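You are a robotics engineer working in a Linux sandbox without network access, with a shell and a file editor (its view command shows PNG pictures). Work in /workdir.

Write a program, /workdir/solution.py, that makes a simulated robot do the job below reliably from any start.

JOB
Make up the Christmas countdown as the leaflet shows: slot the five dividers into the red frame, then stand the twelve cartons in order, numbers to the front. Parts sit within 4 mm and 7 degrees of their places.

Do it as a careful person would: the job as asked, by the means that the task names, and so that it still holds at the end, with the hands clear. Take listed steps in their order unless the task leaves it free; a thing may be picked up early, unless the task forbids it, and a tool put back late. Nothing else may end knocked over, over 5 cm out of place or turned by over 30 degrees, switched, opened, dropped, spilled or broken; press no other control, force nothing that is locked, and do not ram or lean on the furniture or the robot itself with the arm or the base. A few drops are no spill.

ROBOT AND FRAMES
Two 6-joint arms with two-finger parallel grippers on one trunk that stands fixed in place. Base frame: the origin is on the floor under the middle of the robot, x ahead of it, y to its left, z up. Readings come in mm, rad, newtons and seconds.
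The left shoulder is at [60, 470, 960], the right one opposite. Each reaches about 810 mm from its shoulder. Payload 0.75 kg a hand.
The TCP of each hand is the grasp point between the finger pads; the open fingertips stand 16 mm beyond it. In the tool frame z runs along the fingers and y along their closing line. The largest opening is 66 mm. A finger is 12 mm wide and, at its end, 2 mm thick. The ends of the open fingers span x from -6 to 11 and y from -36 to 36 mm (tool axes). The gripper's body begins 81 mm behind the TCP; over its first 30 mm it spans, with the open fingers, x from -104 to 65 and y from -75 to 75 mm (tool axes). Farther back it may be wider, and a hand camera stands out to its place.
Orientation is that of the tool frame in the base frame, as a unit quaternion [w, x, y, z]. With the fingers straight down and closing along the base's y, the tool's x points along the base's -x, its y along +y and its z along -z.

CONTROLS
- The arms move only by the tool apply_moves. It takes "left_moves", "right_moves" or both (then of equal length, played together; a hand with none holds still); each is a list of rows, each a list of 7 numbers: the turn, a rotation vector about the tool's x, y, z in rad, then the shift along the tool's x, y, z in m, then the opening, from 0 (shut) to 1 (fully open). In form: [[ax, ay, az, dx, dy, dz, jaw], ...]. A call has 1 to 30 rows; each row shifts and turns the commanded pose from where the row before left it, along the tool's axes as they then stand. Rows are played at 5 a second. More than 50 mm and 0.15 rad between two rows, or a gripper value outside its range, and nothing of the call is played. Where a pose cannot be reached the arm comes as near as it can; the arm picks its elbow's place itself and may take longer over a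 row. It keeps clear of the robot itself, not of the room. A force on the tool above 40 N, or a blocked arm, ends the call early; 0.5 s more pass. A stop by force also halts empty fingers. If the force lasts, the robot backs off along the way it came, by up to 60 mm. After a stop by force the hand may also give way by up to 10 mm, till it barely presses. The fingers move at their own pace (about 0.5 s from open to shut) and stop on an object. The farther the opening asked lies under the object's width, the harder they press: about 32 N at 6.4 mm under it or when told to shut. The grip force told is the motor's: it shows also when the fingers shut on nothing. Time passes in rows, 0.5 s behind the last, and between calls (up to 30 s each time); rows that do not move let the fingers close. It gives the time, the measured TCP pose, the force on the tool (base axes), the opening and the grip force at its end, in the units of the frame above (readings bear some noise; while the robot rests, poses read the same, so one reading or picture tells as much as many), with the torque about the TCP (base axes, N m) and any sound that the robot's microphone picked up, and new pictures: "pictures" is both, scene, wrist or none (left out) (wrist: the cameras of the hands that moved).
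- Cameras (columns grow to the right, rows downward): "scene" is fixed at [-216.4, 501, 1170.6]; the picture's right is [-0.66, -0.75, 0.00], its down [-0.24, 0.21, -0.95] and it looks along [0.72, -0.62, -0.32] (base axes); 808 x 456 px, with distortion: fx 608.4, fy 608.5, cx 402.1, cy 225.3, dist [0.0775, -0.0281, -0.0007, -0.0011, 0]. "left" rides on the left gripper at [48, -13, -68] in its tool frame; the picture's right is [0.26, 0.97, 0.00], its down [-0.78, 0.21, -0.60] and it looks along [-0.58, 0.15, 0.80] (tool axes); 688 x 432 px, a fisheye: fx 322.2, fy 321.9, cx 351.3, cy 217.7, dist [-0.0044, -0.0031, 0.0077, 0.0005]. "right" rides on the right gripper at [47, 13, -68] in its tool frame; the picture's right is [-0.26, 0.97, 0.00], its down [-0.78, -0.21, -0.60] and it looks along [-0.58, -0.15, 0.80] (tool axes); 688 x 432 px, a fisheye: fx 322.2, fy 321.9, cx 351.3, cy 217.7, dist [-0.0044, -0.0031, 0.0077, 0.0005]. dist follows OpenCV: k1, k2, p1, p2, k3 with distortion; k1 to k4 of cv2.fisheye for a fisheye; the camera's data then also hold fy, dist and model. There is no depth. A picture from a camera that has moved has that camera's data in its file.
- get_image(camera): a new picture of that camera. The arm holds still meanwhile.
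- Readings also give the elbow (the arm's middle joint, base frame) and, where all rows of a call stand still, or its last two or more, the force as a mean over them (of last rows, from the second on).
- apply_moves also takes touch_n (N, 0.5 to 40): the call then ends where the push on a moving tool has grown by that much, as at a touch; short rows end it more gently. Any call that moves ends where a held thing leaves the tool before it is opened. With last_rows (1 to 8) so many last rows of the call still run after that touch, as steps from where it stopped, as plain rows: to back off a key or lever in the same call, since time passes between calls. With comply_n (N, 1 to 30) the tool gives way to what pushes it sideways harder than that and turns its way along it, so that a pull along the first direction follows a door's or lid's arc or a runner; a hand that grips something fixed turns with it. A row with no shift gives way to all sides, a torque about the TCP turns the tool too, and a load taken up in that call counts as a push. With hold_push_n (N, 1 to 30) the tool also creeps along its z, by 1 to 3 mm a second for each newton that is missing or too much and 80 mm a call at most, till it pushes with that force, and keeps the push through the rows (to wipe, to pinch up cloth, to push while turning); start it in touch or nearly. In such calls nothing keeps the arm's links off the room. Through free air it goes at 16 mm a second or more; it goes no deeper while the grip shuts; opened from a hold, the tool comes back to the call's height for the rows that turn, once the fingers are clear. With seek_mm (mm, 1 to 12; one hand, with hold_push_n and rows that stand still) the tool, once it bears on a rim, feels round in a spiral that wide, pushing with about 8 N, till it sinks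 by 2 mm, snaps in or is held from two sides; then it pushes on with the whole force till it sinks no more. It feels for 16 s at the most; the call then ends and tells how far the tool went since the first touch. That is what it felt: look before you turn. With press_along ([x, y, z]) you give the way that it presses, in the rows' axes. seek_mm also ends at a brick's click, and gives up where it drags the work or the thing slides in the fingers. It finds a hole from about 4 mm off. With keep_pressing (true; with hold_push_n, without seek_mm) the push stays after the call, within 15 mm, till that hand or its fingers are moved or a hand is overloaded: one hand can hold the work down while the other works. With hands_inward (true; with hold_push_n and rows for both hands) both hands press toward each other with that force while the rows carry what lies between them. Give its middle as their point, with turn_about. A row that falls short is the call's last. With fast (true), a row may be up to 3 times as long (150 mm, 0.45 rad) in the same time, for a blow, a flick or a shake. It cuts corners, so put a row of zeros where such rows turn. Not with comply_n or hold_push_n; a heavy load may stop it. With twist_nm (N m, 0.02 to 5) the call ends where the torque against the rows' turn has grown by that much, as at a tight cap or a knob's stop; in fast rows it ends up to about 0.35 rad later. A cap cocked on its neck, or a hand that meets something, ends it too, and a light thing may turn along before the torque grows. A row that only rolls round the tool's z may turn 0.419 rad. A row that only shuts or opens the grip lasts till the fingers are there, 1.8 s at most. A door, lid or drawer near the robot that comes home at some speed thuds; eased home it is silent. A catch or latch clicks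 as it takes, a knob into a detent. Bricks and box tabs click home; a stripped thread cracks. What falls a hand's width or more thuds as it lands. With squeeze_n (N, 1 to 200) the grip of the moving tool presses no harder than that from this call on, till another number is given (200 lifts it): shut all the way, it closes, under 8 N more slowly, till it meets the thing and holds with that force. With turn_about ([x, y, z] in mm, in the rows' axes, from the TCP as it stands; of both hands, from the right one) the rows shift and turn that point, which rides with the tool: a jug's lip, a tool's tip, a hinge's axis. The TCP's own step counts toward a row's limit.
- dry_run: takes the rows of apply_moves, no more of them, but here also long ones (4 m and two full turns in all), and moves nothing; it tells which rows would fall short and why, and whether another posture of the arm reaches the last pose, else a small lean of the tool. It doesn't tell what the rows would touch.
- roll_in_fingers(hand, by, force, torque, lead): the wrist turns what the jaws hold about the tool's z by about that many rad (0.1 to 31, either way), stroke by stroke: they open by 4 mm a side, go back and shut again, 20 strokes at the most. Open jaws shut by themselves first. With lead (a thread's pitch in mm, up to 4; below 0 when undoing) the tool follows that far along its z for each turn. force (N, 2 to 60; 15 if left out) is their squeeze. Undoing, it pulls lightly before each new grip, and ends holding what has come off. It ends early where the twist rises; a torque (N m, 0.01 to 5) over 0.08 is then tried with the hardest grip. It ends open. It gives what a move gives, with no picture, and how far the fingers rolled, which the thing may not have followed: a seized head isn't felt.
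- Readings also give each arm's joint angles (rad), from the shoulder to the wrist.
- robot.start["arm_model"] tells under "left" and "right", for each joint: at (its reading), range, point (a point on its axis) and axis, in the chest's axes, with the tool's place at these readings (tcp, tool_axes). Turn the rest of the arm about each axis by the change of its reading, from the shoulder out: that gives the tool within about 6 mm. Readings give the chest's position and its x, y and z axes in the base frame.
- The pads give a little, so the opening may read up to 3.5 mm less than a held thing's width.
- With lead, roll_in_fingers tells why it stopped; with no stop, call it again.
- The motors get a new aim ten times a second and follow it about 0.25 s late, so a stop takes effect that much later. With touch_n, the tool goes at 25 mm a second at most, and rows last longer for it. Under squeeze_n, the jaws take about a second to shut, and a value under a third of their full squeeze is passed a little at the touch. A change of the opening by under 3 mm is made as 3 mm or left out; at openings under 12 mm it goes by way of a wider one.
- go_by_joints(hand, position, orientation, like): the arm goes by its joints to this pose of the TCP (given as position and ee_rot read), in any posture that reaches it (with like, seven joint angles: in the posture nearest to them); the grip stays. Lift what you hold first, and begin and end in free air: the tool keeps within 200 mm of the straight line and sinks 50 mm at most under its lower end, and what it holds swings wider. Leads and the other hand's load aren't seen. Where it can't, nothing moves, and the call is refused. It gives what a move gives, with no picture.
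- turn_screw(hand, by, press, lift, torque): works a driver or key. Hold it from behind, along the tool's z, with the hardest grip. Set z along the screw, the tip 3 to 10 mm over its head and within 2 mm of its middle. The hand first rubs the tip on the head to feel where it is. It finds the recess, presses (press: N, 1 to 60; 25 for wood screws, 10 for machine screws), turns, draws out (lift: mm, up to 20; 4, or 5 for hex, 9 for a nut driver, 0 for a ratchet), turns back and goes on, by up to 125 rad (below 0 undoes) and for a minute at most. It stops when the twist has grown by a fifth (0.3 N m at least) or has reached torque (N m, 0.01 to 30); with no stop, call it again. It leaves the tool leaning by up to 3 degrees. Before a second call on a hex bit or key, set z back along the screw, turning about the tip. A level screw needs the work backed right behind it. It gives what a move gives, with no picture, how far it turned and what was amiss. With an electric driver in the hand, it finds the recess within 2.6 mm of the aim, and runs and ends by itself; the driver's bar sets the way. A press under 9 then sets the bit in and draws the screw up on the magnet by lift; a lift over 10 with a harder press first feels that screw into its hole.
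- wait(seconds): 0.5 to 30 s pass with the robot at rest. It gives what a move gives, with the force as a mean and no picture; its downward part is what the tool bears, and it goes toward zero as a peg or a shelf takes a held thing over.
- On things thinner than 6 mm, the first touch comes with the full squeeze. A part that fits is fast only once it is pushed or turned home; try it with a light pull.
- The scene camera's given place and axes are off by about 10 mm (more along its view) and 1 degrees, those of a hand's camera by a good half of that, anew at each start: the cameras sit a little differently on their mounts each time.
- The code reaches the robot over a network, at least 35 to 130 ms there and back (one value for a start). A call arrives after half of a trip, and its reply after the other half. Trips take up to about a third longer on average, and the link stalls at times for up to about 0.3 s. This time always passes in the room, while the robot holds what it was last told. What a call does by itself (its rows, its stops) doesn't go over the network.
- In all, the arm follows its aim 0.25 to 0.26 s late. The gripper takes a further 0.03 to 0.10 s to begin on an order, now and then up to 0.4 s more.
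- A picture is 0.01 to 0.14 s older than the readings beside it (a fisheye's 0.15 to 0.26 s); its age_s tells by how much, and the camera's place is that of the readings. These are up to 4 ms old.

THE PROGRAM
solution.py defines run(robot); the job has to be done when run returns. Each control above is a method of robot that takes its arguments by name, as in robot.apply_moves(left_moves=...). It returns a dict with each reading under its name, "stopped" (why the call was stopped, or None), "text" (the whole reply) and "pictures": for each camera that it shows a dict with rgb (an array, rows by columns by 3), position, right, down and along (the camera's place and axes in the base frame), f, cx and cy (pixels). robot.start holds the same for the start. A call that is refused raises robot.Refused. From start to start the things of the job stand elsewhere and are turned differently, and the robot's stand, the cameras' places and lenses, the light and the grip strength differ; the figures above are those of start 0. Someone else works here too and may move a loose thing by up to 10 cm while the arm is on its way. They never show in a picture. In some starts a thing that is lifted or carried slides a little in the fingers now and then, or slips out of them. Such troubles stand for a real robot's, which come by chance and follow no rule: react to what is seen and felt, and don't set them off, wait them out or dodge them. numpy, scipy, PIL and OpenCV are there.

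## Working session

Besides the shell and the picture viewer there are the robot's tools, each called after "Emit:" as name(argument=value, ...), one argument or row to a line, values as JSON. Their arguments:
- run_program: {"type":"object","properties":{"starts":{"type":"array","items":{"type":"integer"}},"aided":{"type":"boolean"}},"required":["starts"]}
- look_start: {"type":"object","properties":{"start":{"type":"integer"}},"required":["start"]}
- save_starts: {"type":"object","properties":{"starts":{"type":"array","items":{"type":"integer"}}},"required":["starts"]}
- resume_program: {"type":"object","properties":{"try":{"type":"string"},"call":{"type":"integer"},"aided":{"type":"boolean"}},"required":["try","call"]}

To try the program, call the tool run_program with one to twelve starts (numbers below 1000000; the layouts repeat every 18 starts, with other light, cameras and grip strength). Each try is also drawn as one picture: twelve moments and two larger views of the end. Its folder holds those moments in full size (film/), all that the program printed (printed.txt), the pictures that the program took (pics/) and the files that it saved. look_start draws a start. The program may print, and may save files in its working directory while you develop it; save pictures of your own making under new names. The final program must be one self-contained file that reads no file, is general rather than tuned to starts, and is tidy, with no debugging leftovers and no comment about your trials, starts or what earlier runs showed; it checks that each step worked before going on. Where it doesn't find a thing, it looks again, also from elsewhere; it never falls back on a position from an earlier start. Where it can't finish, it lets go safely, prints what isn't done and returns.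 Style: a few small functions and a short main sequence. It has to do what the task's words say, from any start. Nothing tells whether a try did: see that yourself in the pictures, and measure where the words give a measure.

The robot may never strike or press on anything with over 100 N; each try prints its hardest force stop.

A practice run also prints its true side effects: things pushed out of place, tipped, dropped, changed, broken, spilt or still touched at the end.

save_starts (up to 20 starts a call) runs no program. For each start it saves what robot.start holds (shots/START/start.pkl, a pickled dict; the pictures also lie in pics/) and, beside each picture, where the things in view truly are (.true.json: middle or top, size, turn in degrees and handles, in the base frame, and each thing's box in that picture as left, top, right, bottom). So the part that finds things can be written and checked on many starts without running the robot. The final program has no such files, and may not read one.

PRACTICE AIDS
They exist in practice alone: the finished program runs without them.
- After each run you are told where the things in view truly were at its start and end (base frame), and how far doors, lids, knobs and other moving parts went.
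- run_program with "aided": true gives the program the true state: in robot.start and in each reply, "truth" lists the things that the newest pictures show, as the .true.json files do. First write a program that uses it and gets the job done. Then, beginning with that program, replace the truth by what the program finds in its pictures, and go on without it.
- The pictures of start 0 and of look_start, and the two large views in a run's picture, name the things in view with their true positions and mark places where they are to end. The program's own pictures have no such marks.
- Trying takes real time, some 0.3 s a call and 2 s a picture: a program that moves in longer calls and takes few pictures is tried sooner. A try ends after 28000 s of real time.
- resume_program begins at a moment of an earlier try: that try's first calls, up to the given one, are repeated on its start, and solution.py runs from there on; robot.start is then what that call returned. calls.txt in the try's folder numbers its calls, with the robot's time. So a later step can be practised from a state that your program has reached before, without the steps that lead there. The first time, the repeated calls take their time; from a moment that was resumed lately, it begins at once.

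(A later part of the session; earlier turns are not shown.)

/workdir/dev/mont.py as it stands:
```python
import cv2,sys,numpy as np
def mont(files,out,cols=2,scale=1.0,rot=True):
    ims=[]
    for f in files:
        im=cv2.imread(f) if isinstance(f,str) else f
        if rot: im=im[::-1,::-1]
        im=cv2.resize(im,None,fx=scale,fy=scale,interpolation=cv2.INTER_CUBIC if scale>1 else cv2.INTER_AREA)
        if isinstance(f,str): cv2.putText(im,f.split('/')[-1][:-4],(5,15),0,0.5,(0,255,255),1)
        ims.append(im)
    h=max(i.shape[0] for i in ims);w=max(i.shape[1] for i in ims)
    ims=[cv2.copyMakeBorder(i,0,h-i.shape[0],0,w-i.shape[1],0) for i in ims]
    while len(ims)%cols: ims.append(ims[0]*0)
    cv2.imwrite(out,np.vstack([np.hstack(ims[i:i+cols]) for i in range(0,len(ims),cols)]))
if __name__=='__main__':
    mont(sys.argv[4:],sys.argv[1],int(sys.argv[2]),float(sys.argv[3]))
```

Emit:
run_program(
  starts=[0,14,15,9,7,17,1,5],
)

```text
start 0: the program ran to its end; ended at 998 s after 610 calls; force stops 0; side effects: none; picture: runs/019_start0/film.png
truly, at the start (base frame, mm): long divider middle [433.0, -20.0, 759.0], turned -90.0 degrees; long divider middle [378.0, -20.0, 759.0], turned -90.0 degrees; short divider middle [443.0, 205.0, 759.0], turned -90.0 degrees; short divider middle [383.0, 205.0, 759.0], turned -90.0 degrees; short divider middle [423.0, -245.0, 759.0], turned -90.0 degrees; red favor carton middle [634.0, -331.0, 775.0], turned 142.0 degrees; cream favor carton middle [549.0, 128.0, 775.0], turned -71.0 degrees; green favor carton middle [538.0, -245.0, 775.0], turned -78.0 degrees; pink favor carton middle [623.0, 205.0, 775.0], turned -94.0 degrees; teal favor carton middle [623.0, -170.0, 775.0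], turned -81.0 degrees; gold favor carton middle [538.0, 280.0, 775.0], turned -104.0 degrees; white favor carton middle [623.0, 130.0, 775.0], turned -85.0 degrees; blue favor carton middle [538.0, -320.0, 775.0], turned -98.0 degrees; orange favor carton middle [538.0, 205.0, 775.0], turned -78.0 degrees; purple favor carton middle [538.0, -170.0, 775.0], turned -94.0 degrees; brown favor carton middle [641.0, 266.0, 775.0], turned 25.0 degrees
truly, at the end (base frame, mm): long divider middle [584.0, -21.0, 762.0], turned -91.0 degrees; long divider middle [543.0, -20.0, 762.0], turned -91.0 degrees; short divider middle [563.0, -21.0, 762.0], turned -1.0 degrees; short divider middle [564.0, 21.0, 762.0], turned -1.0 degrees; short divider middle [563.0, -63.0, 762.0], turned -1.0 degrees; red favor carton middle [605.0, 40.0, 778.0], turned -90.0 degrees; cream favor carton middle [604.0, -2.0, 778.0], turned -91.0 degrees; green favor carton middle [605.0, -43.0, 778.0], turned -90.0 degrees; pink favor carton middle [606.0, -85.0, 778.0], turned -90.0 degrees; teal favor carton middle [563.0, 41.0, 778.0], turned -91.0 degrees; gold favor carton middle [563.0, -1.0, 778.0], turned -90.0 degrees; white favor carton middle [563.0, -43.0, 778.0], turned -91.0 degrees; blue favor carton middle [563.0, -85.0, 778.0], turned 90.0 degrees; orange favor carton middle [523.0, 43.0, 778.0], turned -90.0 degrees; purple favor carton middle [521.0, 0.0, 778.0], turned -90.0 degrees; brown favor carton middle [523.0, -41.0, 778.0], turned -91.0 degrees
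real 972 cpu 57 calls 610 sim 997.9

start 14: the program ran to its end; ended at 1068 s after 649 calls; force stops 0; side effects: none; picture: runs/019_start14/film.png
truly, at the start (base frame, mm): long divider middle [433.0, 30.0, 759.0], turned -90.0 degrees; long divider middle [378.0, 30.0, 759.0], turned -90.0 degrees; short divider middle [443.0, 255.0, 759.0], turned -90.0 degrees; short divider middle [383.0, 255.0, 759.0], turned -90.0 degrees; short divider middle [423.0, -195.0, 759.0], turned -90.0 degrees; red favor carton middle [623.0, -270.0, 775.0], turned -85.0 degrees; cream favor carton middle [538.0, 180.0, 775.0], turned -98.0 degrees; green favor carton middle [538.0, -195.0, 775.0], turned -78.0 degrees; pink favor carton middle [623.0, 255.0, 775.0], turned -94.0 degrees; teal favor carton middle [623.0, -120.0, 775.0], turned -81.0 degrees; gold favor carton middle [538.0, 330.0, 775.0], turned -104.0 degrees; white favor carton middle [623.0, 180.0, 775.0], turned -85.0 degrees; blue favor carton middle [538.0, -270.0, 775.0], turned -98.0 degrees; orange favor carton middle [546.0, 241.0, 775.0], turned -121.0 degrees; purple favor carton middle [538.0, -120.0, 775.0], turned -94.0 degrees; brown favor carton middle [623.0, 330.0, 775.0], turned -81.0 degrees
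truly, at the end (base frame, mm): long divider middle [583.0, 32.0, 762.0], turned -90.0 degrees; long divider middle [542.0, 32.0, 762.0], turned -90.0 degrees; short divider middle [563.0, 32.0, 762.0], turned 0.0 degrees; short divider middle [562.0, 73.0, 762.0], turned 1.0 degrees; short divider middle [563.0, -10.0, 762.0], turned 0.0 degrees; red favor carton middle [603.0, 95.0, 778.0], turned -90.0 degrees; cream favor carton middle [603.0, 53.0, 778.0], turned -89.0 degrees; green favor carton middle [604.0, 10.0, 778.0], turned -89.0 degrees; pink favor carton middle [604.0, -30.0, 778.0], turned -89.0 degrees; teal favor carton middle [562.0, 94.0, 778.0], turned -90.0 degrees; gold favor carton middle [562.0, 51.0, 778.0], turned 91.0 degrees; white favor carton middle [562.0, 10.0, 778.0], turned -90.0 degrees; blue favor carton middle [563.0, -32.0, 778.0], turned -90.0 degrees; orange favor carton middle [519.0, 93.0, 778.0], turned 91.0 degrees; purple favor carton middle [520.0, 52.0, 778.0], turned -89.0 degrees; brown favor carton middle [520.0, 10.0, 778.0], turned -90.0 degrees
carton 8 (blue) is not where it was
real 1009 cpu 64 calls 649 sim 1067.6

start 15: the program ran to its end; ended at 1024 s after 613 calls; force stops 0; side effects: none; picture: runs/019_start15/film.png
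truly, at the start (base frame, mm): long divider middle [383.0, -70.0, 759.0], turned -90.0 degrees; long divider middle [328.0, -70.0, 759.0], turned -90.0 degrees; short divider middle [393.0, 155.0, 759.0], turned -90.0 degrees; short divider middle [333.0, 155.0, 759.0], turned -90.0 degrees; short divider middle [373.0, -295.0, 759.0], turned -90.0 degrees; red favor carton middle [573.0, -370.0, 775.0], turned -85.0 degrees; cream favor carton middle [488.0, 80.0, 775.0], turned -98.0 degrees; green favor carton middle [488.0, -295.0, 775.0], turned -78.0 degrees; pink favor carton middle [573.0, 155.0, 775.0], turned -94.0 degrees; teal favor carton middle [573.0, -220.0, 775.0], turned -81.0 degrees; gold favor carton middle [488.0, 230.0, 775.0], turned -104.0 degrees; white favor carton middle [583.0, 97.0, 775.0], turned -42.0 degrees; blue favor carton middle [488.0, -370.0, 775.0], turned -98.0 degrees; orange favor carton middle [488.0, 155.0, 775.0], turned -78.0 degrees; purple favor carton middle [488.0, -220.0, 775.0], turned -94.0 degrees; brown favor carton middle [581.0, 242.0, 775.0], turned -49.0 degrees
truly, at the end (base frame, mm): long divider middle [534.0, -70.0, 762.0], turned -91.0 degrees; long divider middle [492.0, -70.0, 762.0], turned 90.0 degrees; short divider middle [514.0, -28.0, 762.0], turned -1.0 degrees; short divider middle [513.0, -70.0, 762.0], turned 179.0 degrees; short divider middle [513.0, -112.0, 762.0], turned -1.0 degrees; red favor carton middle [555.0, -8.0, 778.0], turned -90.0 degrees; cream favor carton middle [555.0, -49.0, 778.0], turned -90.0 degrees; green favor carton middle [555.0, -90.0, 778.0], turned 90.0 degrees; pink favor carton middle [554.0, -132.0, 778.0], turned -90.0 degrees; teal favor carton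 middle [513.0, -7.0, 778.0], turned -90.0 degrees; gold favor carton middle [514.0, -50.0, 778.0], turned -91.0 degrees; white favor carton middle [513.0, -91.0, 778.0], turned -91.0 degrees; blue favor carton middle [512.0, -134.0, 778.0], turned 90.0 degrees; orange favor carton middle [470.0, -7.0, 778.0], turned -90.0 degrees; purple favor carton middle [472.0, -49.0, 778.0], turned 90.0 degrees; brown favor carton middle [470.0, -89.0, 778.0], turned -90.0 degrees
real 1013 cpu 56 calls 613 sim 1024.3

start 9: the program ran to its end; ended at 866 s after 550 calls; force stops 0; side effects: none; picture: runs/019_start9/film.png
truly, at the start (base frame, mm): long divider middle [383.0, 80.0, 759.0], turned -90.0 degrees; long divider middle [328.0, 80.0, 759.0], turned -90.0 degrees; short divider middle [393.0, 305.0, 759.0], turned -90.0 degrees; short divider middle [333.0, 305.0, 759.0], turned -90.0 degrees; short divider middle [373.0, -145.0, 759.0], turned -90.0 degrees; red favor carton middle [573.0, -220.0, 775.0], turned -85.0 degrees; cream favor carton middle [488.0, 230.0, 775.0], turned -98.0 degrees; green favor carton middle [507.0, -133.0, 775.0], turned -43.0 degrees; pink favor carton middle [573.0, 305.0, 775.0], turned -94.0 degrees; teal favor carton middle [583.0, -80.0, 775.0], turned -63.0 degrees; gold favor carton middle [508.0, 389.0, 775.0], turned -132.0 degrees; white favor carton middle [573.0, 230.0, 775.0], turned -85.0 degrees; blue favor carton middle [488.0, -220.0, 775.0], turned -98.0 degrees; orange favor carton middle [488.0, 305.0, 775.0], turned -78.0 degrees; purple favor carton middle [488.0, -70.0, 775.0], turned -94.0 degrees; brown favor carton middle [590.0, 371.0, 775.0], turned 60.0 degrees
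truly, at the end (base frame, mm): long divider middle [535.0, 80.0, 762.0], turned -90.0 degrees; long divider middle [493.0, 80.0, 762.0], turned -90.0 degrees; short divider middle [514.0, 122.0, 762.0], turned 0.0 degrees; short divider middle [514.0, 80.0, 762.0], turned 0.0 degrees; short divider middle [514.0, 38.0, 762.0], turned 0.0 degrees; red favor carton middle [554.0, 143.0, 778.0], turned -90.0 degrees; cream favor carton middle [555.0, 101.0, 778.0], turned -90.0 degrees; green favor carton middle [555.0, 59.0, 778.0], turned -90.0 degrees; pink favor carton middle [555.0, 17.0, 778.0], turned -91.0 degrees; teal favor carton middle [515.0, 141.0, 778.0], turned -90.0 degrees; gold favor carton middle [513.0, 100.0, 778.0], turned -90.0 degrees; white favor carton middle [514.0, 59.0, 778.0], turned -90.0 degrees; blue favor carton middle [513.0, 17.0, 778.0], turned -90.0 degrees; orange favor carton middle [470.0, 143.0, 778.0], turned -90.0 degrees; purple favor carton middle [471.0, 101.0, 778.0], turned -89.0 degrees; brown favor carton middle [471.0, 58.0, 778.0], turned 91.0 degrees
real 864 cpu 52 calls 550 sim 866.1

start 7: the program ran to its end; ended at 458 s after 252 calls; force stops 0; side effects: none; picture: runs/019_start7/film.png
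truly, at the start (base frame, mm): long divider middle [433.0, 80.0, 759.0], turned -90.0 degrees; long divider middle [378.0, 80.0, 759.0], turned -90.0 degrees; short divider middle [443.0, 305.0, 759.0], turned -90.0 degrees; short divider middle [383.0, 305.0, 759.0], turned -90.0 degrees; short divider middle [423.0, -145.0, 759.0], turned -90.0 degrees; red favor carton middle [623.0, -220.0, 775.0], turned -85.0 degrees; cream favor carton middle [538.0, 230.0, 775.0], turned -98.0 degrees; green favor carton middle [538.0, -145.0, 775.0], turned -78.0 degrees; pink favor carton middle [611.0, 300.0, 775.0], turned -149.0 degrees; teal favor carton middle [623.0, -70.0, 775.0], turned -81.0 degrees; gold favor carton middle [553.0, 393.0, 775.0], turned 89.0 degrees; white favor carton middle [623.0, 230.0, 775.0], turned -85.0 degrees; blue favor carton middle [538.0, -220.0, 775.0], turned -98.0 degrees; orange favor carton middle [541.0, 291.0, 775.0], turned 24.0 degrees; purple favor carton middle [542.0, -51.0, 775.0], turned 67.0 degrees; brown favor carton middle [623.0, 380.0, 775.0], turned -81.0 degrees
truly, at the end (base frame, mm): long divider middle [543.0, 81.0, 762.0], turned -89.0 degrees; long divider middle [501.0, 80.0, 762.0], turned -89.0 degrees; short divider middle [521.0, 122.0, 762.0], turned 1.0 degrees; short divider middle [383.0, 305.0, 759.0], turned -90.0 degrees; short divider middle [423.0, -145.0, 759.0], turned -90.0 degrees; red favor carton middle [623.0, -220.0, 775.0], turned -85.0 degrees; cream favor carton middle [538.0, 230.0, 775.0], turned -98.0 degrees; green favor carton middle [538.0, -145.0, 775.0], turned -78.0 degrees; pink favor carton middle [611.0, 300.0, 775.0], turned -149.0 degrees; teal favor carton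 middle [623.0, -70.0, 775.0], turned -81.0 degrees; gold favor carton middle [553.0, 393.0, 775.0], turned 89.0 degrees; white favor carton middle [623.0, 230.0, 775.0], turned -85.0 degrees; blue favor carton middle [538.0, -220.0, 775.0], turned -98.0 degrees; orange favor carton middle [541.0, 291.0, 775.0], turned 24.0 degrees; purple favor carton middle [542.0, -51.0, 775.0], turned 67.0 degrees; brown favor carton middle [623.0, 380.0, 775.0], turned -81.0 degrees
short divider is not where it was
short divider is not where it was
short divider is not where it was
Not done: short divider could not be put in its place
real 442 cpu 52 calls 252 sim 458.0

start 17: the program ran to its end; ended at 388 s after 192 calls; force stops 0; side effects: none; picture: runs/019_start17/film.png
truly, at the start (base frame, mm): long divider middle [433.0, 30.0, 759.0], turned -90.0 degrees; long divider middle [378.0, 30.0, 759.0], turned -90.0 degrees; short divider middle [443.0, 255.0, 759.0], turned -90.0 degrees; short divider middle [383.0, 255.0, 759.0], turned -90.0 degrees; short divider middle [423.0, -195.0, 759.0], turned -90.0 degrees; red favor carton middle [623.0, -270.0, 775.0], turned -85.0 degrees; cream favor carton middle [518.0, 167.0, 775.0], turned -172.0 degrees; green favor carton middle [538.0, -195.0, 775.0], turned -78.0 degrees; pink favor carton middle [623.0, 255.0, 775.0], turned -94.0 degrees; teal favor carton middle [610.0, -113.0, 775.0], turned 64.0 degrees; gold favor carton middle [538.0, 330.0, 775.0], turned -104.0 degrees; white favor carton middle [623.0, 180.0, 775.0], turned -85.0 degrees; blue favor carton middle [538.0, -270.0, 775.0], turned -98.0 degrees; orange favor carton middle [538.0, 255.0, 775.0], turned -78.0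 degrees; purple favor carton middle [538.0, -120.0, 775.0], turned -94.0 degrees; brown favor carton middle [623.0, 330.0, 775.0], turned -81.0 degrees
truly, at the end (base frame, mm): long divider middle [539.0, 32.0, 768.0], turned -91.0 degrees; long divider middle [373.0, 30.0, 759.0], turned -90.0 degrees; short divider middle [438.0, 256.0, 759.0], turned -90.0 degrees; short divider middle [378.0, 256.0, 759.0], turned -90.0 degrees; short divider middle [418.0, -194.0, 759.0], turned -90.0 degrees; red favor carton middle [619.0, -269.0, 775.0], turned -85.0 degrees; cream favor carton middle [514.0, 167.0, 775.0], turned -172.0 degrees; green favor carton middle [534.0, -194.0, 775.0], turned -78.0 degrees; pink favor carton middle [618.0, 256.0, 775.0], turned -94.0 degrees; teal favor carton middle [606.0, -112.0, 775.0], turned 64.0 degrees; gold favor carton middle [533.0, 331.0, 775.0], turned -104.0 degrees; white favor carton middle [618.0, 180.0, 775.0], turned -85.0 degrees; blue favor carton middle [534.0, -269.0, 775.0], turned -98.0 degrees; orange favor carton middle [533.0, 255.0, 775.0], turned -78.0 degrees; purple favor carton middle [534.0, -119.0, 775.0], turned -94.0 degrees; brown favor carton middle [618.0, 331.0, 775.0], turned -81.0 degrees
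long divider is not where it was
Not done: long divider could not be put in its place
real 366 cpu 52 calls 192 sim 387.6

start 1: the program ran to its end; ended at 487 s after 249 calls; force stops 0; side effects: none; picture: runs/019_start1/film.png
truly, at the start (base frame, mm): long divider middle [383.0, -20.0, 759.0], turned -90.0 degrees; long divider middle [328.0, -20.0, 759.0], turned -90.0 degrees; short divider middle [393.0, 205.0, 759.0], turned -90.0 degrees; short divider middle [333.0, 205.0, 759.0], turned -90.0 degrees; short divider middle [373.0, -245.0, 759.0], turned -90.0 degrees; red favor carton middle [573.0, -320.0, 775.0], turned -85.0 degrees; cream favor carton middle [488.0, 130.0, 775.0], turned -98.0 degrees; green favor carton middle [488.0, -245.0, 775.0], turned -78.0 degrees; pink favor carton middle [573.0, 205.0, 775.0], turned -94.0 degrees; teal favor carton middle [573.0, -170.0, 775.0], turned -81.0 degrees; gold favor carton middle [504.0, 274.0, 775.0], turned 137.0 degrees; white favor carton middle [573.0, 130.0, 775.0], turned -85.0 degrees; blue favor carton middle [488.0, -320.0, 775.0], turned -98.0 degrees; orange favor carton middle [488.0, 205.0, 775.0], turned -78.0 degrees; purple favor carton middle [488.0, -170.0, 775.0], turned -94.0 degrees; brown favor carton middle [587.0, 265.0, 775.0], turned 86.0 degrees
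truly, at the end (base frame, mm): long divider middle [535.0, -18.0, 762.0], turned -90.0 degrees; long divider middle [493.0, -18.0, 762.0], turned -90.0 degrees; short divider middle [514.0, -18.0, 762.0], turned 0.0 degrees; short divider middle [514.0, 24.0, 762.0], turned 0.0 degrees; short divider middle [373.0, -245.0, 759.0], turned -90.0 degrees; red favor carton middle [573.0, -320.0, 775.0], turned -85.0 degrees; cream favor carton middle [488.0, 130.0, 775.0], turned -98.0 degrees; green favor carton middle [488.0, -245.0, 775.0], turned -78.0 degrees; pink favor carton middle [573.0, 205.0, 775.0], turned -94.0 degrees; teal favor carton middle [573.0, -170.0, 775.0], turned -81.0 degrees; gold favor carton middle [504.0, 274.0, 775.0], turned 137.0 degrees; white favor carton middle [573.0, 130.0, 775.0], turned -85.0 degrees; blue favor carton middle [488.0, -320.0, 775.0], turned -98.0 degrees; orange favor carton middle [488.0, 205.0, 775.0], turned -78.0 degrees; purple favor carton middle [488.0, -170.0, 775.0], turned -94.0 degrees; brown favor carton middle [587.0, 265.0, 775.0], turned 86.0 degrees
short divider is not where it was
Not done: short divider could not be put in its place
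real 475 cpu 50 calls 249 sim 486.6

start 5: the program ran to its end; ended at 972 s after 572 calls; force stops 0; side effects: none; picture: runs/019_start5/film.png
truly, at the start (base frame, mm): long divider middle [333.0, -70.0, 759.0], turned -90.0 degrees; long divider middle [278.0, -70.0, 759.0], turned -90.0 degrees; short divider middle [343.0, 155.0, 759.0], turned -90.0 degrees; short divider middle [283.0, 155.0, 759.0], turned -90.0 degrees; short divider middle [323.0, -295.0, 759.0], turned -90.0 degrees; red favor carton middle [534.0, -366.0, 775.0], turned -89.0 degrees; cream favor carton middle [438.0, 80.0, 775.0], turned -98.0 degrees; green favor carton middle [454.0, -283.0, 775.0], turned -108.0 degrees; pink favor carton middle [523.0, 155.0, 775.0], turned -94.0 degrees; teal favor carton middle [523.0, -220.0, 775.0], turned -81.0 degrees; gold favor carton middle [456.0, 241.0, 775.0], turned 83.0 degrees; white favor carton middle [523.0, 80.0, 775.0], turned -85.0 degrees; blue favor carton middle [438.0, -370.0, 775.0], turned -98.0 degrees; orange favor carton middle [438.0, 155.0, 775.0], turned -78.0 degrees; purple favor carton middle [438.0, -220.0, 775.0], turned -94.0 degrees; brown favor carton middle [523.0, 230.0, 775.0], turned -81.0 degrees
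truly, at the end (base frame, mm): long divider middle [484.0, -72.0, 762.0], turned 90.0 degrees; long divider middle [442.0, -71.0, 762.0], turned 90.0 degrees; short divider middle [463.0, -71.0, 762.0], turned 180.0 degrees; short divider middle [463.0, -29.0, 762.0], turned 180.0 degrees; short divider middle [462.0, -113.0, 762.0], turned 0.0 degrees; red favor carton middle [507.0, -7.0, 778.0], turned 90.0 degrees; cream favor carton middle [506.0, -49.0, 778.0], turned -90.0 degrees; green favor carton middle [504.0, -92.0, 778.0], turned 90.0 degrees; pink favor carton middle [504.0, -134.0, 778.0], turned -90.0 degrees; teal favor carton middle [462.0, -8.0, 778.0], turned -90.0 degrees; gold favor carton middle [462.0, -49.0, 778.0], turned 90.0 degrees; white favor carton middle [461.0, -91.0, 778.0], turned -90.0 degrees; blue favor carton middle [461.0, -133.0, 778.0], turned 90.0 degrees; orange favor carton middle [421.0, -7.0, 778.0], turned -90.0 degrees; purple favor carton middle [420.0, -49.0, 778.0], turned 90.0 degrees; brown favor carton middle [420.0, -92.0, 778.0], turned -89.0 degrees
real 948 cpu 52 calls 572 sim 971.6
```

```bash
cd /workdir/dev; cat sum.sh part.sh; ./sum.sh 019_start7 170 | tail -70
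```

```text
#!/bin/bash
# compact story of a run
grep -E "plan|BLOCKED|SLID|TROUBLE|STOPPED|RESULT|down" /workdir/runs/$1/notes.txt | sed -E 's/ +/ /g; s/\[ /[/g' | cut -c1-${2:-150}
#!/bin/bash
# lines of a run between two call numbers
awk -v a=$2 -v b=$3 '{n=substr($1,2)+0; if(n>=a&&n<=b)print}' /workdir/runs/$1/notes.txt | grep -v "candidate\|see trial" | sed -E 's/ +/ /g; s/\[ /[/g; s/bias \[[^]]*\] //; s/ sd .*at/ at/' | cut -c1-${4:-135}
[64 128] plan slide -40.98931710540319 left (np.float64(0.4363323129985824), -21) 2.2486919965403476
[78 166] RESULT slide [-2.95 -2.67 -0.66 -0.49] [-0.11 -44.33 -2.22]
[78 166] plan slide -40.98931710540319 left (np.float64(0.4363323129985824), -21) 22.27032954520955
[92 183] RESULT slide [1.18 0.73 -0.26 0.02] [0.26 -39.49 0.42]
[92 183] plan long divider left lean 25 along 21 cost 4 (2 + 2) direct 4 to [21. 0. 3.] twist 0
[117 212] down dip 0.0 end 4.0 foot 4.6 [-0.66 0.24 1.64] [-0.29 -0.05 0.1 ]
[121 217] RESULT long divider True 0.37 [0.79 -0.01 0.9 ] [-0.21 -2.55 0.26] frame [0.65 -39.34 -0.6 ]
[121 217] plan long divider left lean 15 along 21 cost 4 (2 + 2) direct 4 to [-21. 0. 3.] twist 0
[144 248] down dip 0.0 end 4.0 foot 3.6 [0.14 0.12 0.64] [-0.27 -0.18 -0.18]
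[148 253] RESULT long divider True 0.46 [1.3 -0.09 0.44] [-0.06 -1.53 0.21] frame [0.86 -40.47 -0.5 ]
[148 253] plan short divider left lean 15 along 0 cost 0 (0 + 0) direct 0 to [0. 42. 3.] twist 0
[150 258] TROUBLE short divider is not where it was
[182 315] plan short divider left lean 15 along 0 cost 0 (0 + 0) direct 0 to [0. 42. 3.] twist 0
[207 366] down dip 0.0 end 4.0 foot 4.4 [-0.19 0.75 1.42] [-0.06 -0.59 -0.33]
[211 371] RESULT short divider False 0.3 [-0.85 5.51 9.94] [-1.69 0.15 -0.13] frame [1.08 -40.73 0.02]
[211 371] plan short divider left lean 15 along 0 cost 0 (0 + 0) direct 0 to [0. 42. 3.] twist 0
[213 374] TROUBLE short divider is not where it was
[245 431] plan short divider left lean 15 along 0 cost 0 (0 + 0) direct 0 to [0. 42. 3.] twist 0
[248 450] TROUBLE short divider is not where it was
```

```bash
cd /workdir/dev; ./sum.sh 019_start17 170 | tail -50
```

```text
[64 129] plan slide -42.0 left (np.float64(0.4363323129985824), 21) 2.2486919965403476
[78 166] RESULT slide [-1.89 -1.34 -1.12 -0.26] [1.16 -47.31 -0.1 ]
[78 166] plan slide -42.0 right (np.float64(0.4363323129985824), 21) 1107.5881492153885
[93 192] RESULT slide [0.13 -1.13 -0.44 -0.1 ] [-0.5 -41.27 -1.01]
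[93 192] plan long divider left lean 25 along 21 cost 10 (4 + 6) direct 10 to [21. 0. 3.] twist 0
[104 215] SLID
[124 237] down dip 0.0 end 4.0 foot 4.7 [-0.71 -1.26 1.67] [0.05 -0.05 -0.55]
[128 242] RESULT long divider False 0.34 [0.03 -0.85 3.64] [0.15 -2.47 -0.62] frame [0.05 -42.14 1.08]
[128 242] plan long divider left lean 35 along 21 cost 6 (3 + 3) direct 6 to [21. 0. 3.] twist 0
[130 245] TROUBLE long divider is not where it was
```

```bash
cd /workdir/dev; ./sum.sh 019_start1 170 | tail -50; ./part.sh 019_start7 148 150; ./part.sh 019_start7 205 213;  ./part.sh 019_start7 245 250
```

```text
[62 131] plan long divider right lean 35 along 21 cost 6 (3 + 3) direct 6 to [21. 0. 3.] twist 180
[87 188] down dip -0.0 end 4.0 foot 3.8 [0.3 1.58 0.79] [-0.1 0.2 -0.16]
[91 194] RESULT long divider True 0.47 [-0.3 -0.32 -0.12] [0.23 0.21 -0.09] frame [0.25 0.07 0.62]
[91 194] plan long divider right lean 25 along 21 cost 4 (2 + 2) direct 4 to [-21. 0. 3.] twist 180
[115 228] down dip -0.0 end 4.0 foot 5.0 [-0.54 0.03 2.05] [-0.19 0.7 0.01]
[119 234] RESULT long divider True 0.47 [0.43 -0.05 1. ] [-0.29 -0.02 -0.06] frame [0.24 1.23 1.23]
[119 234] plan short divider left lean 25 along 0 cost 1 (0 + 1) direct 1 to [0. 42. 3.] twist 0
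[148 281] down dip -0.0 end 4.0 foot 4.0 [-0.15 -1.26 1. ] [-0.04 0.12 -0.03]
[152 287] RESULT short divider True 0.39 [-0.25 -0.12 0.86] [-0.12 1.21 0.27] frame [0.32 1.65 0.88]
[152 287] plan short divider left lean 35 along 40 cost 11 (5 + 6) direct 11 to [0. 0. 3.] twist 0
[180 332] down dip -0.0 end 4.0 foot 3.2 [-0.4 1.11 0.21] [0.2 -0.19 -0.3 ]
[184 338] RESULT short divider False 0.35 [-0.85 -1. 37.93] [4.62 -6.82 0.6 ] frame [0.34 0.82 1.83]
[184 338] plan short divider right lean 25 along 0 cost 3 (1 + 2) direct 3 to [0. 0. 3.] twist 0
[187 351] TROUBLE short divider is not where it was
[148 253] frame left 1 0.45 [-0. -0.07 0.08] [0.28 0.05 0.36] at [0.8 -40.38 -0.63]
[148 253] see long divider 0.46 [-0.06 -1.53 0.21] [1.3 -0.09 0.44]
[148 253] RESULT long divider True 0.46 [1.3 -0.09 0.44] [-0.06 -1.53 0.21] frame [0.86 -40.47 -0.5 ]
[148 253] plan short divider left lean 15 along 0 cost 0 (0 + 0) direct 0 to [0. 42. 3.] twist 0
[150 258] frame left 1 0.46 [0.03 -0. 0.01] [-0.46 -0.65 -0.48] at [0.86 -40.47 -0.5 ]
[150 258] see short divider 0.27 [-0.06 0.26 -0.1 ] [1.58 0.8 0.5 ]
[150 258] see short divider 0.24 [-0.06 0.19 -0.12] [1.64 14.79 0.38]
[150 258] TROUBLE short divider is not where it was
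[205 364] ease 19.4 [-0.9 0.2 0. 0. ] fz 4.7 elbow 1.17
[206 365] ease 16.5 [-1.3 -0.1 0. 0.1] fz 6.1 elbow 1.17
[207 366] in hand 0.41 [0.1 0.2 -0.2 -0.1 0.4 0.1] 0.41 [2.1 -0. 0.3 -0.2 0.6 0.2] shift 2.6
[207 366] frame left 1 0.49 [0.02 -0.15 0.23] [-0.9 0.22 -0.11] at [0.88 -40.51 -0.62]
[207 366] down dip 0.0 end 4.0 foot 4.4 [-0.19 0.75 1.42] [-0.06 -0.59 -0.33]
[211 371] frame left 1 0.43 [0.02 0.14 -0.07] [0.37 -0.05 0.39] at [1.15 -40.65 0.23]
[211 371] see short divider 0.24 [-0.6 0.96 -0.15] [-0.04 0.08 1.13]
[211 371] see short divider 0.3 [-1.69 0.15 -0.13] [-0.85 5.51 9.94]
[211 371] RESULT short divider False 0.3 [-0.85 5.51 9.94] [-1.69 0.15 -0.13] frame [1.08 -40.73 0.02]
[211 371] plan short divider left lean 15 along 0 cost 0 (0 + 0) direct 0 to [0. 42. 3.] twist 0
[213 374] frame left 1 0.42 [0.02 0. 0.01] [0.11 -0.05 -0.23] at [1.08 -40.73 0.02]
[213 374] see short divider 0.27 [0.01 -0.04 -0.13] [-0.07 0.68 0.32]
[213 374] see short divider 0.27 [-0.04 -0.12 -0.21] [-0.02 3.22 0.34]
[213 374] TROUBLE short divider is not where it was
[245 431] frame right 1 0.52 [0.01 0.01 -0.03] [-0.23 -0. 0.23] at [1.05 -40.58 -0.26]
[245 431] assigned carton 1 (red) (array([614.5, -225.9, 747.7]), 4.9) 0.18
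[245 431] assigned carton 2 (cream) (array([530.8, 226.2, 747.4]), -8.7) 0.05
[245 431] assigned carton 3 (green) (array([529.2, -149.9, 747.8]), 11.7) 0.28
[245 431] assigned carton 4 (pink) (array([604. , 295.3, 747.9]), -59.8) 0.02
[245 431] assigned carton 5 (teal) (array([614.5, -75.9, 748. ]), 8.3) 0.2
[245 431] assigned carton 6 (gold) (array([547.4, 389.4, 747.9]), -1.1) 0.03
[245 431] assigned carton 7 (white) (array([615.6, 225.5, 747.8]), 4.5) 0.03
[245 431] assigned carton 8 (blue) (array([528.9, -225.4, 747.5]), -7.9) 0.05
[245 431] assigned carton 9 (orange) (array([533.9, 286.8, 747.6]), -66.4) 0.13
[245 431] assigned carton 10 (purple) (array([533.5, -56. , 747.8]), -23.8) 0.23
[245 431] assigned carton 11 (brown) (array([617.2, 375.7, 747.6]), 9.3) 0.03
[245 431] assigned carton 12 (grey) (array([614. , -150.9, 748.4]), -14.4) 0.04
[245 431] assigned short divider (array([375.4, 301.6, 746.5]), -0.4) 66166.98
[245 431] assigned short divider (array([413.5, -149.5, 747.1]), -0.3) 53324.8
[245 431] plan short divider left lean 15 along 0 cost 0 (0 + 0) direct 0 to [0. 42. 3.] twist 0
[248 450] frame left 1 0.41 [0.01 -0.06 -0.02] [-0.74 -0.53 -0.1 ] at [1.04 -40.6 -0.27]
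[248 450] see short divider 0.26 [-0.05 0.09 -0.05] [0.6 1.34 0.38]
[248 450] see short divider 0.24 [-0.06 0.21 -0.06] [0.54 14.18 0.37]
[248 450] TROUBLE short divider is not where it was
```

```bash
cd /workdir/dev; ./part.sh 019_start17 64 130 190; cat show.py
```

```text
[64 129] frame left 1 0.62 [0.09 0.03 0.02] [0. 0.28 0.6 ] at [0. 0. 0.]
[64 129] assigned carton 1 (red) (array([625.1, -274.2, 745.3]), 4.8) 0.16
[64 129] assigned carton 2 (cream) (array([521.3, 164. , 746.8]), -81.8) 0.03
[64 129] assigned carton 3 (green) (array([540.1, -198.7, 745.6]), 12.8) 0.22
[64 129] assigned carton 4 (pink) (array([626.3, 252.5, 747. ]), -3.9) 0.05
[64 129] assigned carton 5 (teal) (array([612.2, -116.8, 745.9]), -26.7) 0.13
[64 129] assigned carton 6 (gold) (array([541.6, 327.8, 746.8]), -14.1) 0.05
[64 129] assigned carton 7 (white) (array([626.1, 176.9, 746.5]), 3.8) 0.03
[64 129] assigned carton 8 (blue) (array([539.7, -274.4, 745.8]), -8.3) 0.05
[64 129] assigned carton 9 (orange) (array([541.9, 252. , 746.7]), 11.3) 0.36
[64 129] assigned carton 10 (purple) (array([540.2, -123.7, 745.9]), -5.0) 0.13
[64 129] assigned carton 11 (brown) (array([626.7, 327.5, 746.6]), 8.7) 0.1
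[64 129] assigned carton 12 (grey) (array([625.2, -199. , 745.6]), -14.3) 0.07
[64 129] assigned long divider (array([435.4, 27.6, 745.7]), -0.2) 22840.2
[64 129] assigned long divider (array([380.6, 27.1, 745.6]), -0.2) 26863.18
[64 129] assigned short divider (array([385. , 253.3, 745.7]), -0.2) 66719.63
[64 129] assigned short divider (array([444.4, 252.9, 745.8]), 0.0) 65813.48
[64 129] assigned short divider (array([423.5, -198.8, 745.4]), -0.2) 53837.7
[64 129] plan slide -42.0 left (np.float64(0.4363323129985824), 21) 2.2486919965403476
[66 150] frame left 1 0.75 [-0.13 -0.01 -0.07] [0.33 0.11 0.13] at [0. 0. 0.]
[68 152] ease 34.1 [-0.9 2.3 -2.4 -0.1] fz 3.2 elbow 1.03
[69 154] ease 28.1 [0.7 0.5 -0.6 -0.1] fz 4.6 elbow 1.03
[70 155] ease 22.1 [1.1 -0.8 1.7 0.1] fz 3.7 elbow 1.03
[73 160] ease 0.0 [-1.9 -1.3 -1.3 -0.3] fz -5.1 elbow 1.27
[74 162] ease 0.0 [-1.9 -1.3 -1.1 -0.3] fz -5.9 elbow 1.27
[78 166] frame left 1 0.71 [0.07 -1.22 0.75] [6.48 0.93 1.19] at [-0.26 -43.89 -1.34]
[78 166] RESULT slide [-1.89 -1.34 -1.12 -0.26] [1.16 -47.31 -0.1 ]
[78 166] plan slide -42.0 right (np.float64(0.4363323129985824), 21) 1107.5881492153885
[81 178] frame right 1 0.79 [-0.05 -0.02 -0. ] [-1.14 0.04 -0.14] at [1.16 -47.31 -0.1 ]
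[83 181] ease 34.1 [-0.4 -1.3 -0.2 -0.2] fz 4.1 elbow 1.01
[84 182] ease 28.1 [-0.2 0.2 0.5 -0.1] fz 2.9 elbow 1.01
[85 183] ease 22.1 [0.1 -0. 1. -0.1] fz 3.8 elbow 1.01
[88 187] ease 0.0 [-0.7 -0.8 0.9 -0. ] fz 2.3 elbow 1.00
[89 188] ease 0.0 [0.1 -1.1 -0.4 -0.1] fz 3.3 elbow 0.99
[93 192] frame right 1 0.78 [0.03 0.37 -0.19] [-0.25 -0.36 -0.56] at [-0.1 -41.87 -1.13]
[93 192] RESULT slide [0.13 -1.13 -0.44 -0.1 ] [-0.5 -41.27 -1.01]
[93 192] plan long divider left lean 25 along 21 cost 10 (4 + 6) direct 10 to [21. 0. 3.] twist 0
[96 204] frame left 1 0.64 [0.01 -0.15 -0.02] [0.1 0.03 -0.53] at [-0.5 -41.27 -1.01]
[96 204] see long divider 0.31 [-0.12 0.34 -0. ] [-3.28 -1.34 0.8 ]
[98 207] ease 32.1 [-1.2 -1. 1.1 -0.4] fz 3.4 elbow 1.39
[99 208] ease 26.1 [-1.8 -0.6 0.6 -0.5] fz 2.8 elbow 1.39
[100 210] ease 20.1 [-0.9 -0.1 2.2 -0.1] fz 8.9 elbow 1.39
[101 211] pinched 1.9 lean 25.2 along 21.1 height 21.4 lateral 1.0
[104 215] in hand 0.19 [0.1 -1.9 -0.1 0.3 -4. 0.4] 0.38 [3.9 0.6 2.4 -1.7 -1.5 -5.6] shift 14.2
[104 215] SLID
[104 215] frame left 1 0.68 [-0.05 0.01 0.12] [1.21 0.65 0.46] at [-0.44 -41.22 -1.13]
[106 218] ease 40.0 [0.1 -0.9 0.7 -0.1] fz -3.3 elbow 0.73
[107 219] in hand 0.40 [0.1 -0.2 -0.1 -0.2 0.3 0.2] 0.41 [-0.3 -0.5 -0.1 -0.5 2. 1.8] shift 3.0
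[107 219] frame left 1 0.71 [-0.01 -0.01 0.02] [0.38 0.8 -0.38] at [-0.4 -41.53 -1.03]
[108 220] ease 36.0 [1.7 -0.5 6.6 -0.3] fz -1.3 elbow 0.73
[109 221] ease 36.6 [0.6 -0.4 6.1 -0.2] fz 0.0 elbow 0.72
[110 222] ease 36.6 [1.4 -0.8 6.3 -0. ] fz 0.5 elbow 0.73
[111 223] ease 36.9 [1.2 -0.4 5. -0.1] fz 1.7 elbow 0.72
[112 224] ease 36.0 [2. -0.8 5.3 -0.2] fz 2.4 elbow 0.72
[113 225] ease 36.0 [-1.1 0.4 -0.8 -0.3] fz 0.7 elbow 0.72
[114 226] ease 33.5 [-1.2 0.7 0.3 -0.4] fz 2.7 elbow 0.72
[115 227] ease 32.5 [1.9 -0.9 1.7 -0. ] fz 3.1 elbow 0.72
[116 228] ease 32.0 [1.7 -0.8 1.9 -0.1] fz 2.9 elbow 0.72
[117 229] ease 31.5 [-2. 1.4 -1.2 -0.4] fz 1.3 elbow 0.73
[118 230] ease 26.7 [-1.9 0.7 -1.9 -0.1] fz 2.2 elbow 0.73
[119 232] ease 24.7 [1.1 -0.7 0.1 0.3] fz 3.5 elbow 0.73
[120 232] ease 24.2 [0.6 -0.2 -0.1 0.1] fz 2.6 elbow 0.74
[121 234] ease 21.1 [1.1 -0.1 2.8 0.2] fz 4.4 elbow 0.75
[122 235] ease 19.5 [-0.6 0.8 -0.5 0. ] fz 3.6 elbow 0.75
[123 236] ease 16.5 [-0.7 0.1 1. -0.1] fz 5.1 elbow 0.75
[124 237] in hand 0.40 [0.2 -0.1 -0.1 -0.2 0.4 0.3] 0.38 [1.3 -0.4 0.2 -0.5 2.3 1.6] shift 3.4
[124 237] frame left 1 0.67 [0.06 -0.44 0.24] [0.72 1.24 2.46] at [-0.4 -41.63 -1.06]
[124 237] down dip 0.0 end 4.0 foot 4.7 [-0.71 -1.26 1.67] [0.05 -0.05 -0.55]
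[128 242] frame left 1 0.6 [-0.04 0.06 -0.06] [0.09 -0.06 -0.01] at [0.1 -42.06 1.1 ]
[128 242] see long divider 0.34 [0.15 -2.47 -0.62] [0.03 -0.85 3.64]
[128 242] RESULT long divider False 0.34 [0.03 -0.85 3.64] [0.15 -2.47 -0.62] frame [0.05 -42.14 1.08]
[128 242] plan long divider left lean 35 along 21 cost 6 (3 + 3) direct 6 to [21. 0. 3.] twist 0
[130 245] frame left 1 0.62 [-0.06 0.03 -0.05] [-0.06 0.13 0.09] at [0.05 -42.14 1.08]
[130 245] see long divider 0.22 [-0.09 1.33 -0.11] [-1.01 4.72 0.42]
[130 245] see long divider 0.19 [-0.1 1.34 -0.15] [-1.03 16.14 0.75]
[130 245] TROUBLE long divider is not where it was
import sys,pickle,glob,cv2,numpy as np
from mont import mont
import functools
@functools.cache
def load(rundir): return pickle.load(open(rundir+'/log.pkl','rb'))
@functools.cache
def files(rundir):
    fs=sorted(glob.glob(f'{rundir}/pics/*.png'),key=lambda f:int(f.split('/')[-1].split('_')[0])); fs=[f for f in fs if not f.split('/')[-1].startswith('000_')]
    return dict(zip([i for i,(n,k,r) in enumerate(load(rundir)['log']) if i and r.get('pictures')],fs))
def folder(n):
    a=str(n).split('_'); return glob.glob(f'/workdir/runs/{int(a[0]):03d}_*'+('start'+a[1] if len(a)>1 else ''))[0]
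def overlay(rundir,v,s=1.0,draw=True):
    f=files(rundir)[v['call']]
    im=cv2.resize(cv2.imread(f),None,fx=s,fy=s,interpolation=cv2.INTER_CUBIC)
    for px,met in (v.get('drawn',[]) if draw else []):
        for u,m in zip(px,met): cv2.circle(im,(int(round(((u[0]+.5)*s-.5)*8)),int(round(((u[1]+.5)*s-.5)*8))),5,(0,255,0) if m>.5 else (255,0,255),-1,cv2.LINE_AA,3)
    im=im[::-1,::-1].copy(); cv2.putText(im,str(v['call'])+' '+f.split('/')[-1][:-4],(5,15),0,.5,(0,255,255)); return im
if __name__=='__main__':
    run=folder(sys.argv[1])
    L=pickle.load(open(run+'/log.pkl','rb')); V={v['call']:v for v in L['views']}
    cols,s=int(sys.argv[2]),float(sys.argv[3]); raw='raw' in sys.argv
    calls=[int(a) for a in sys.argv[4:] if a!='raw']
    mont([overlay(run,V.get(c,dict(call=c)),s,not raw) for c in calls],'/workdir/dev/a.png',cols,1,False)
```

```bash
cd /workdir/dev; python show.py 19_7 2 1.4 150 207 211 213 && cp a.png b.png; python show.py 19_17 2 1.4 96 104 128 130
```

```text
(no output)
```

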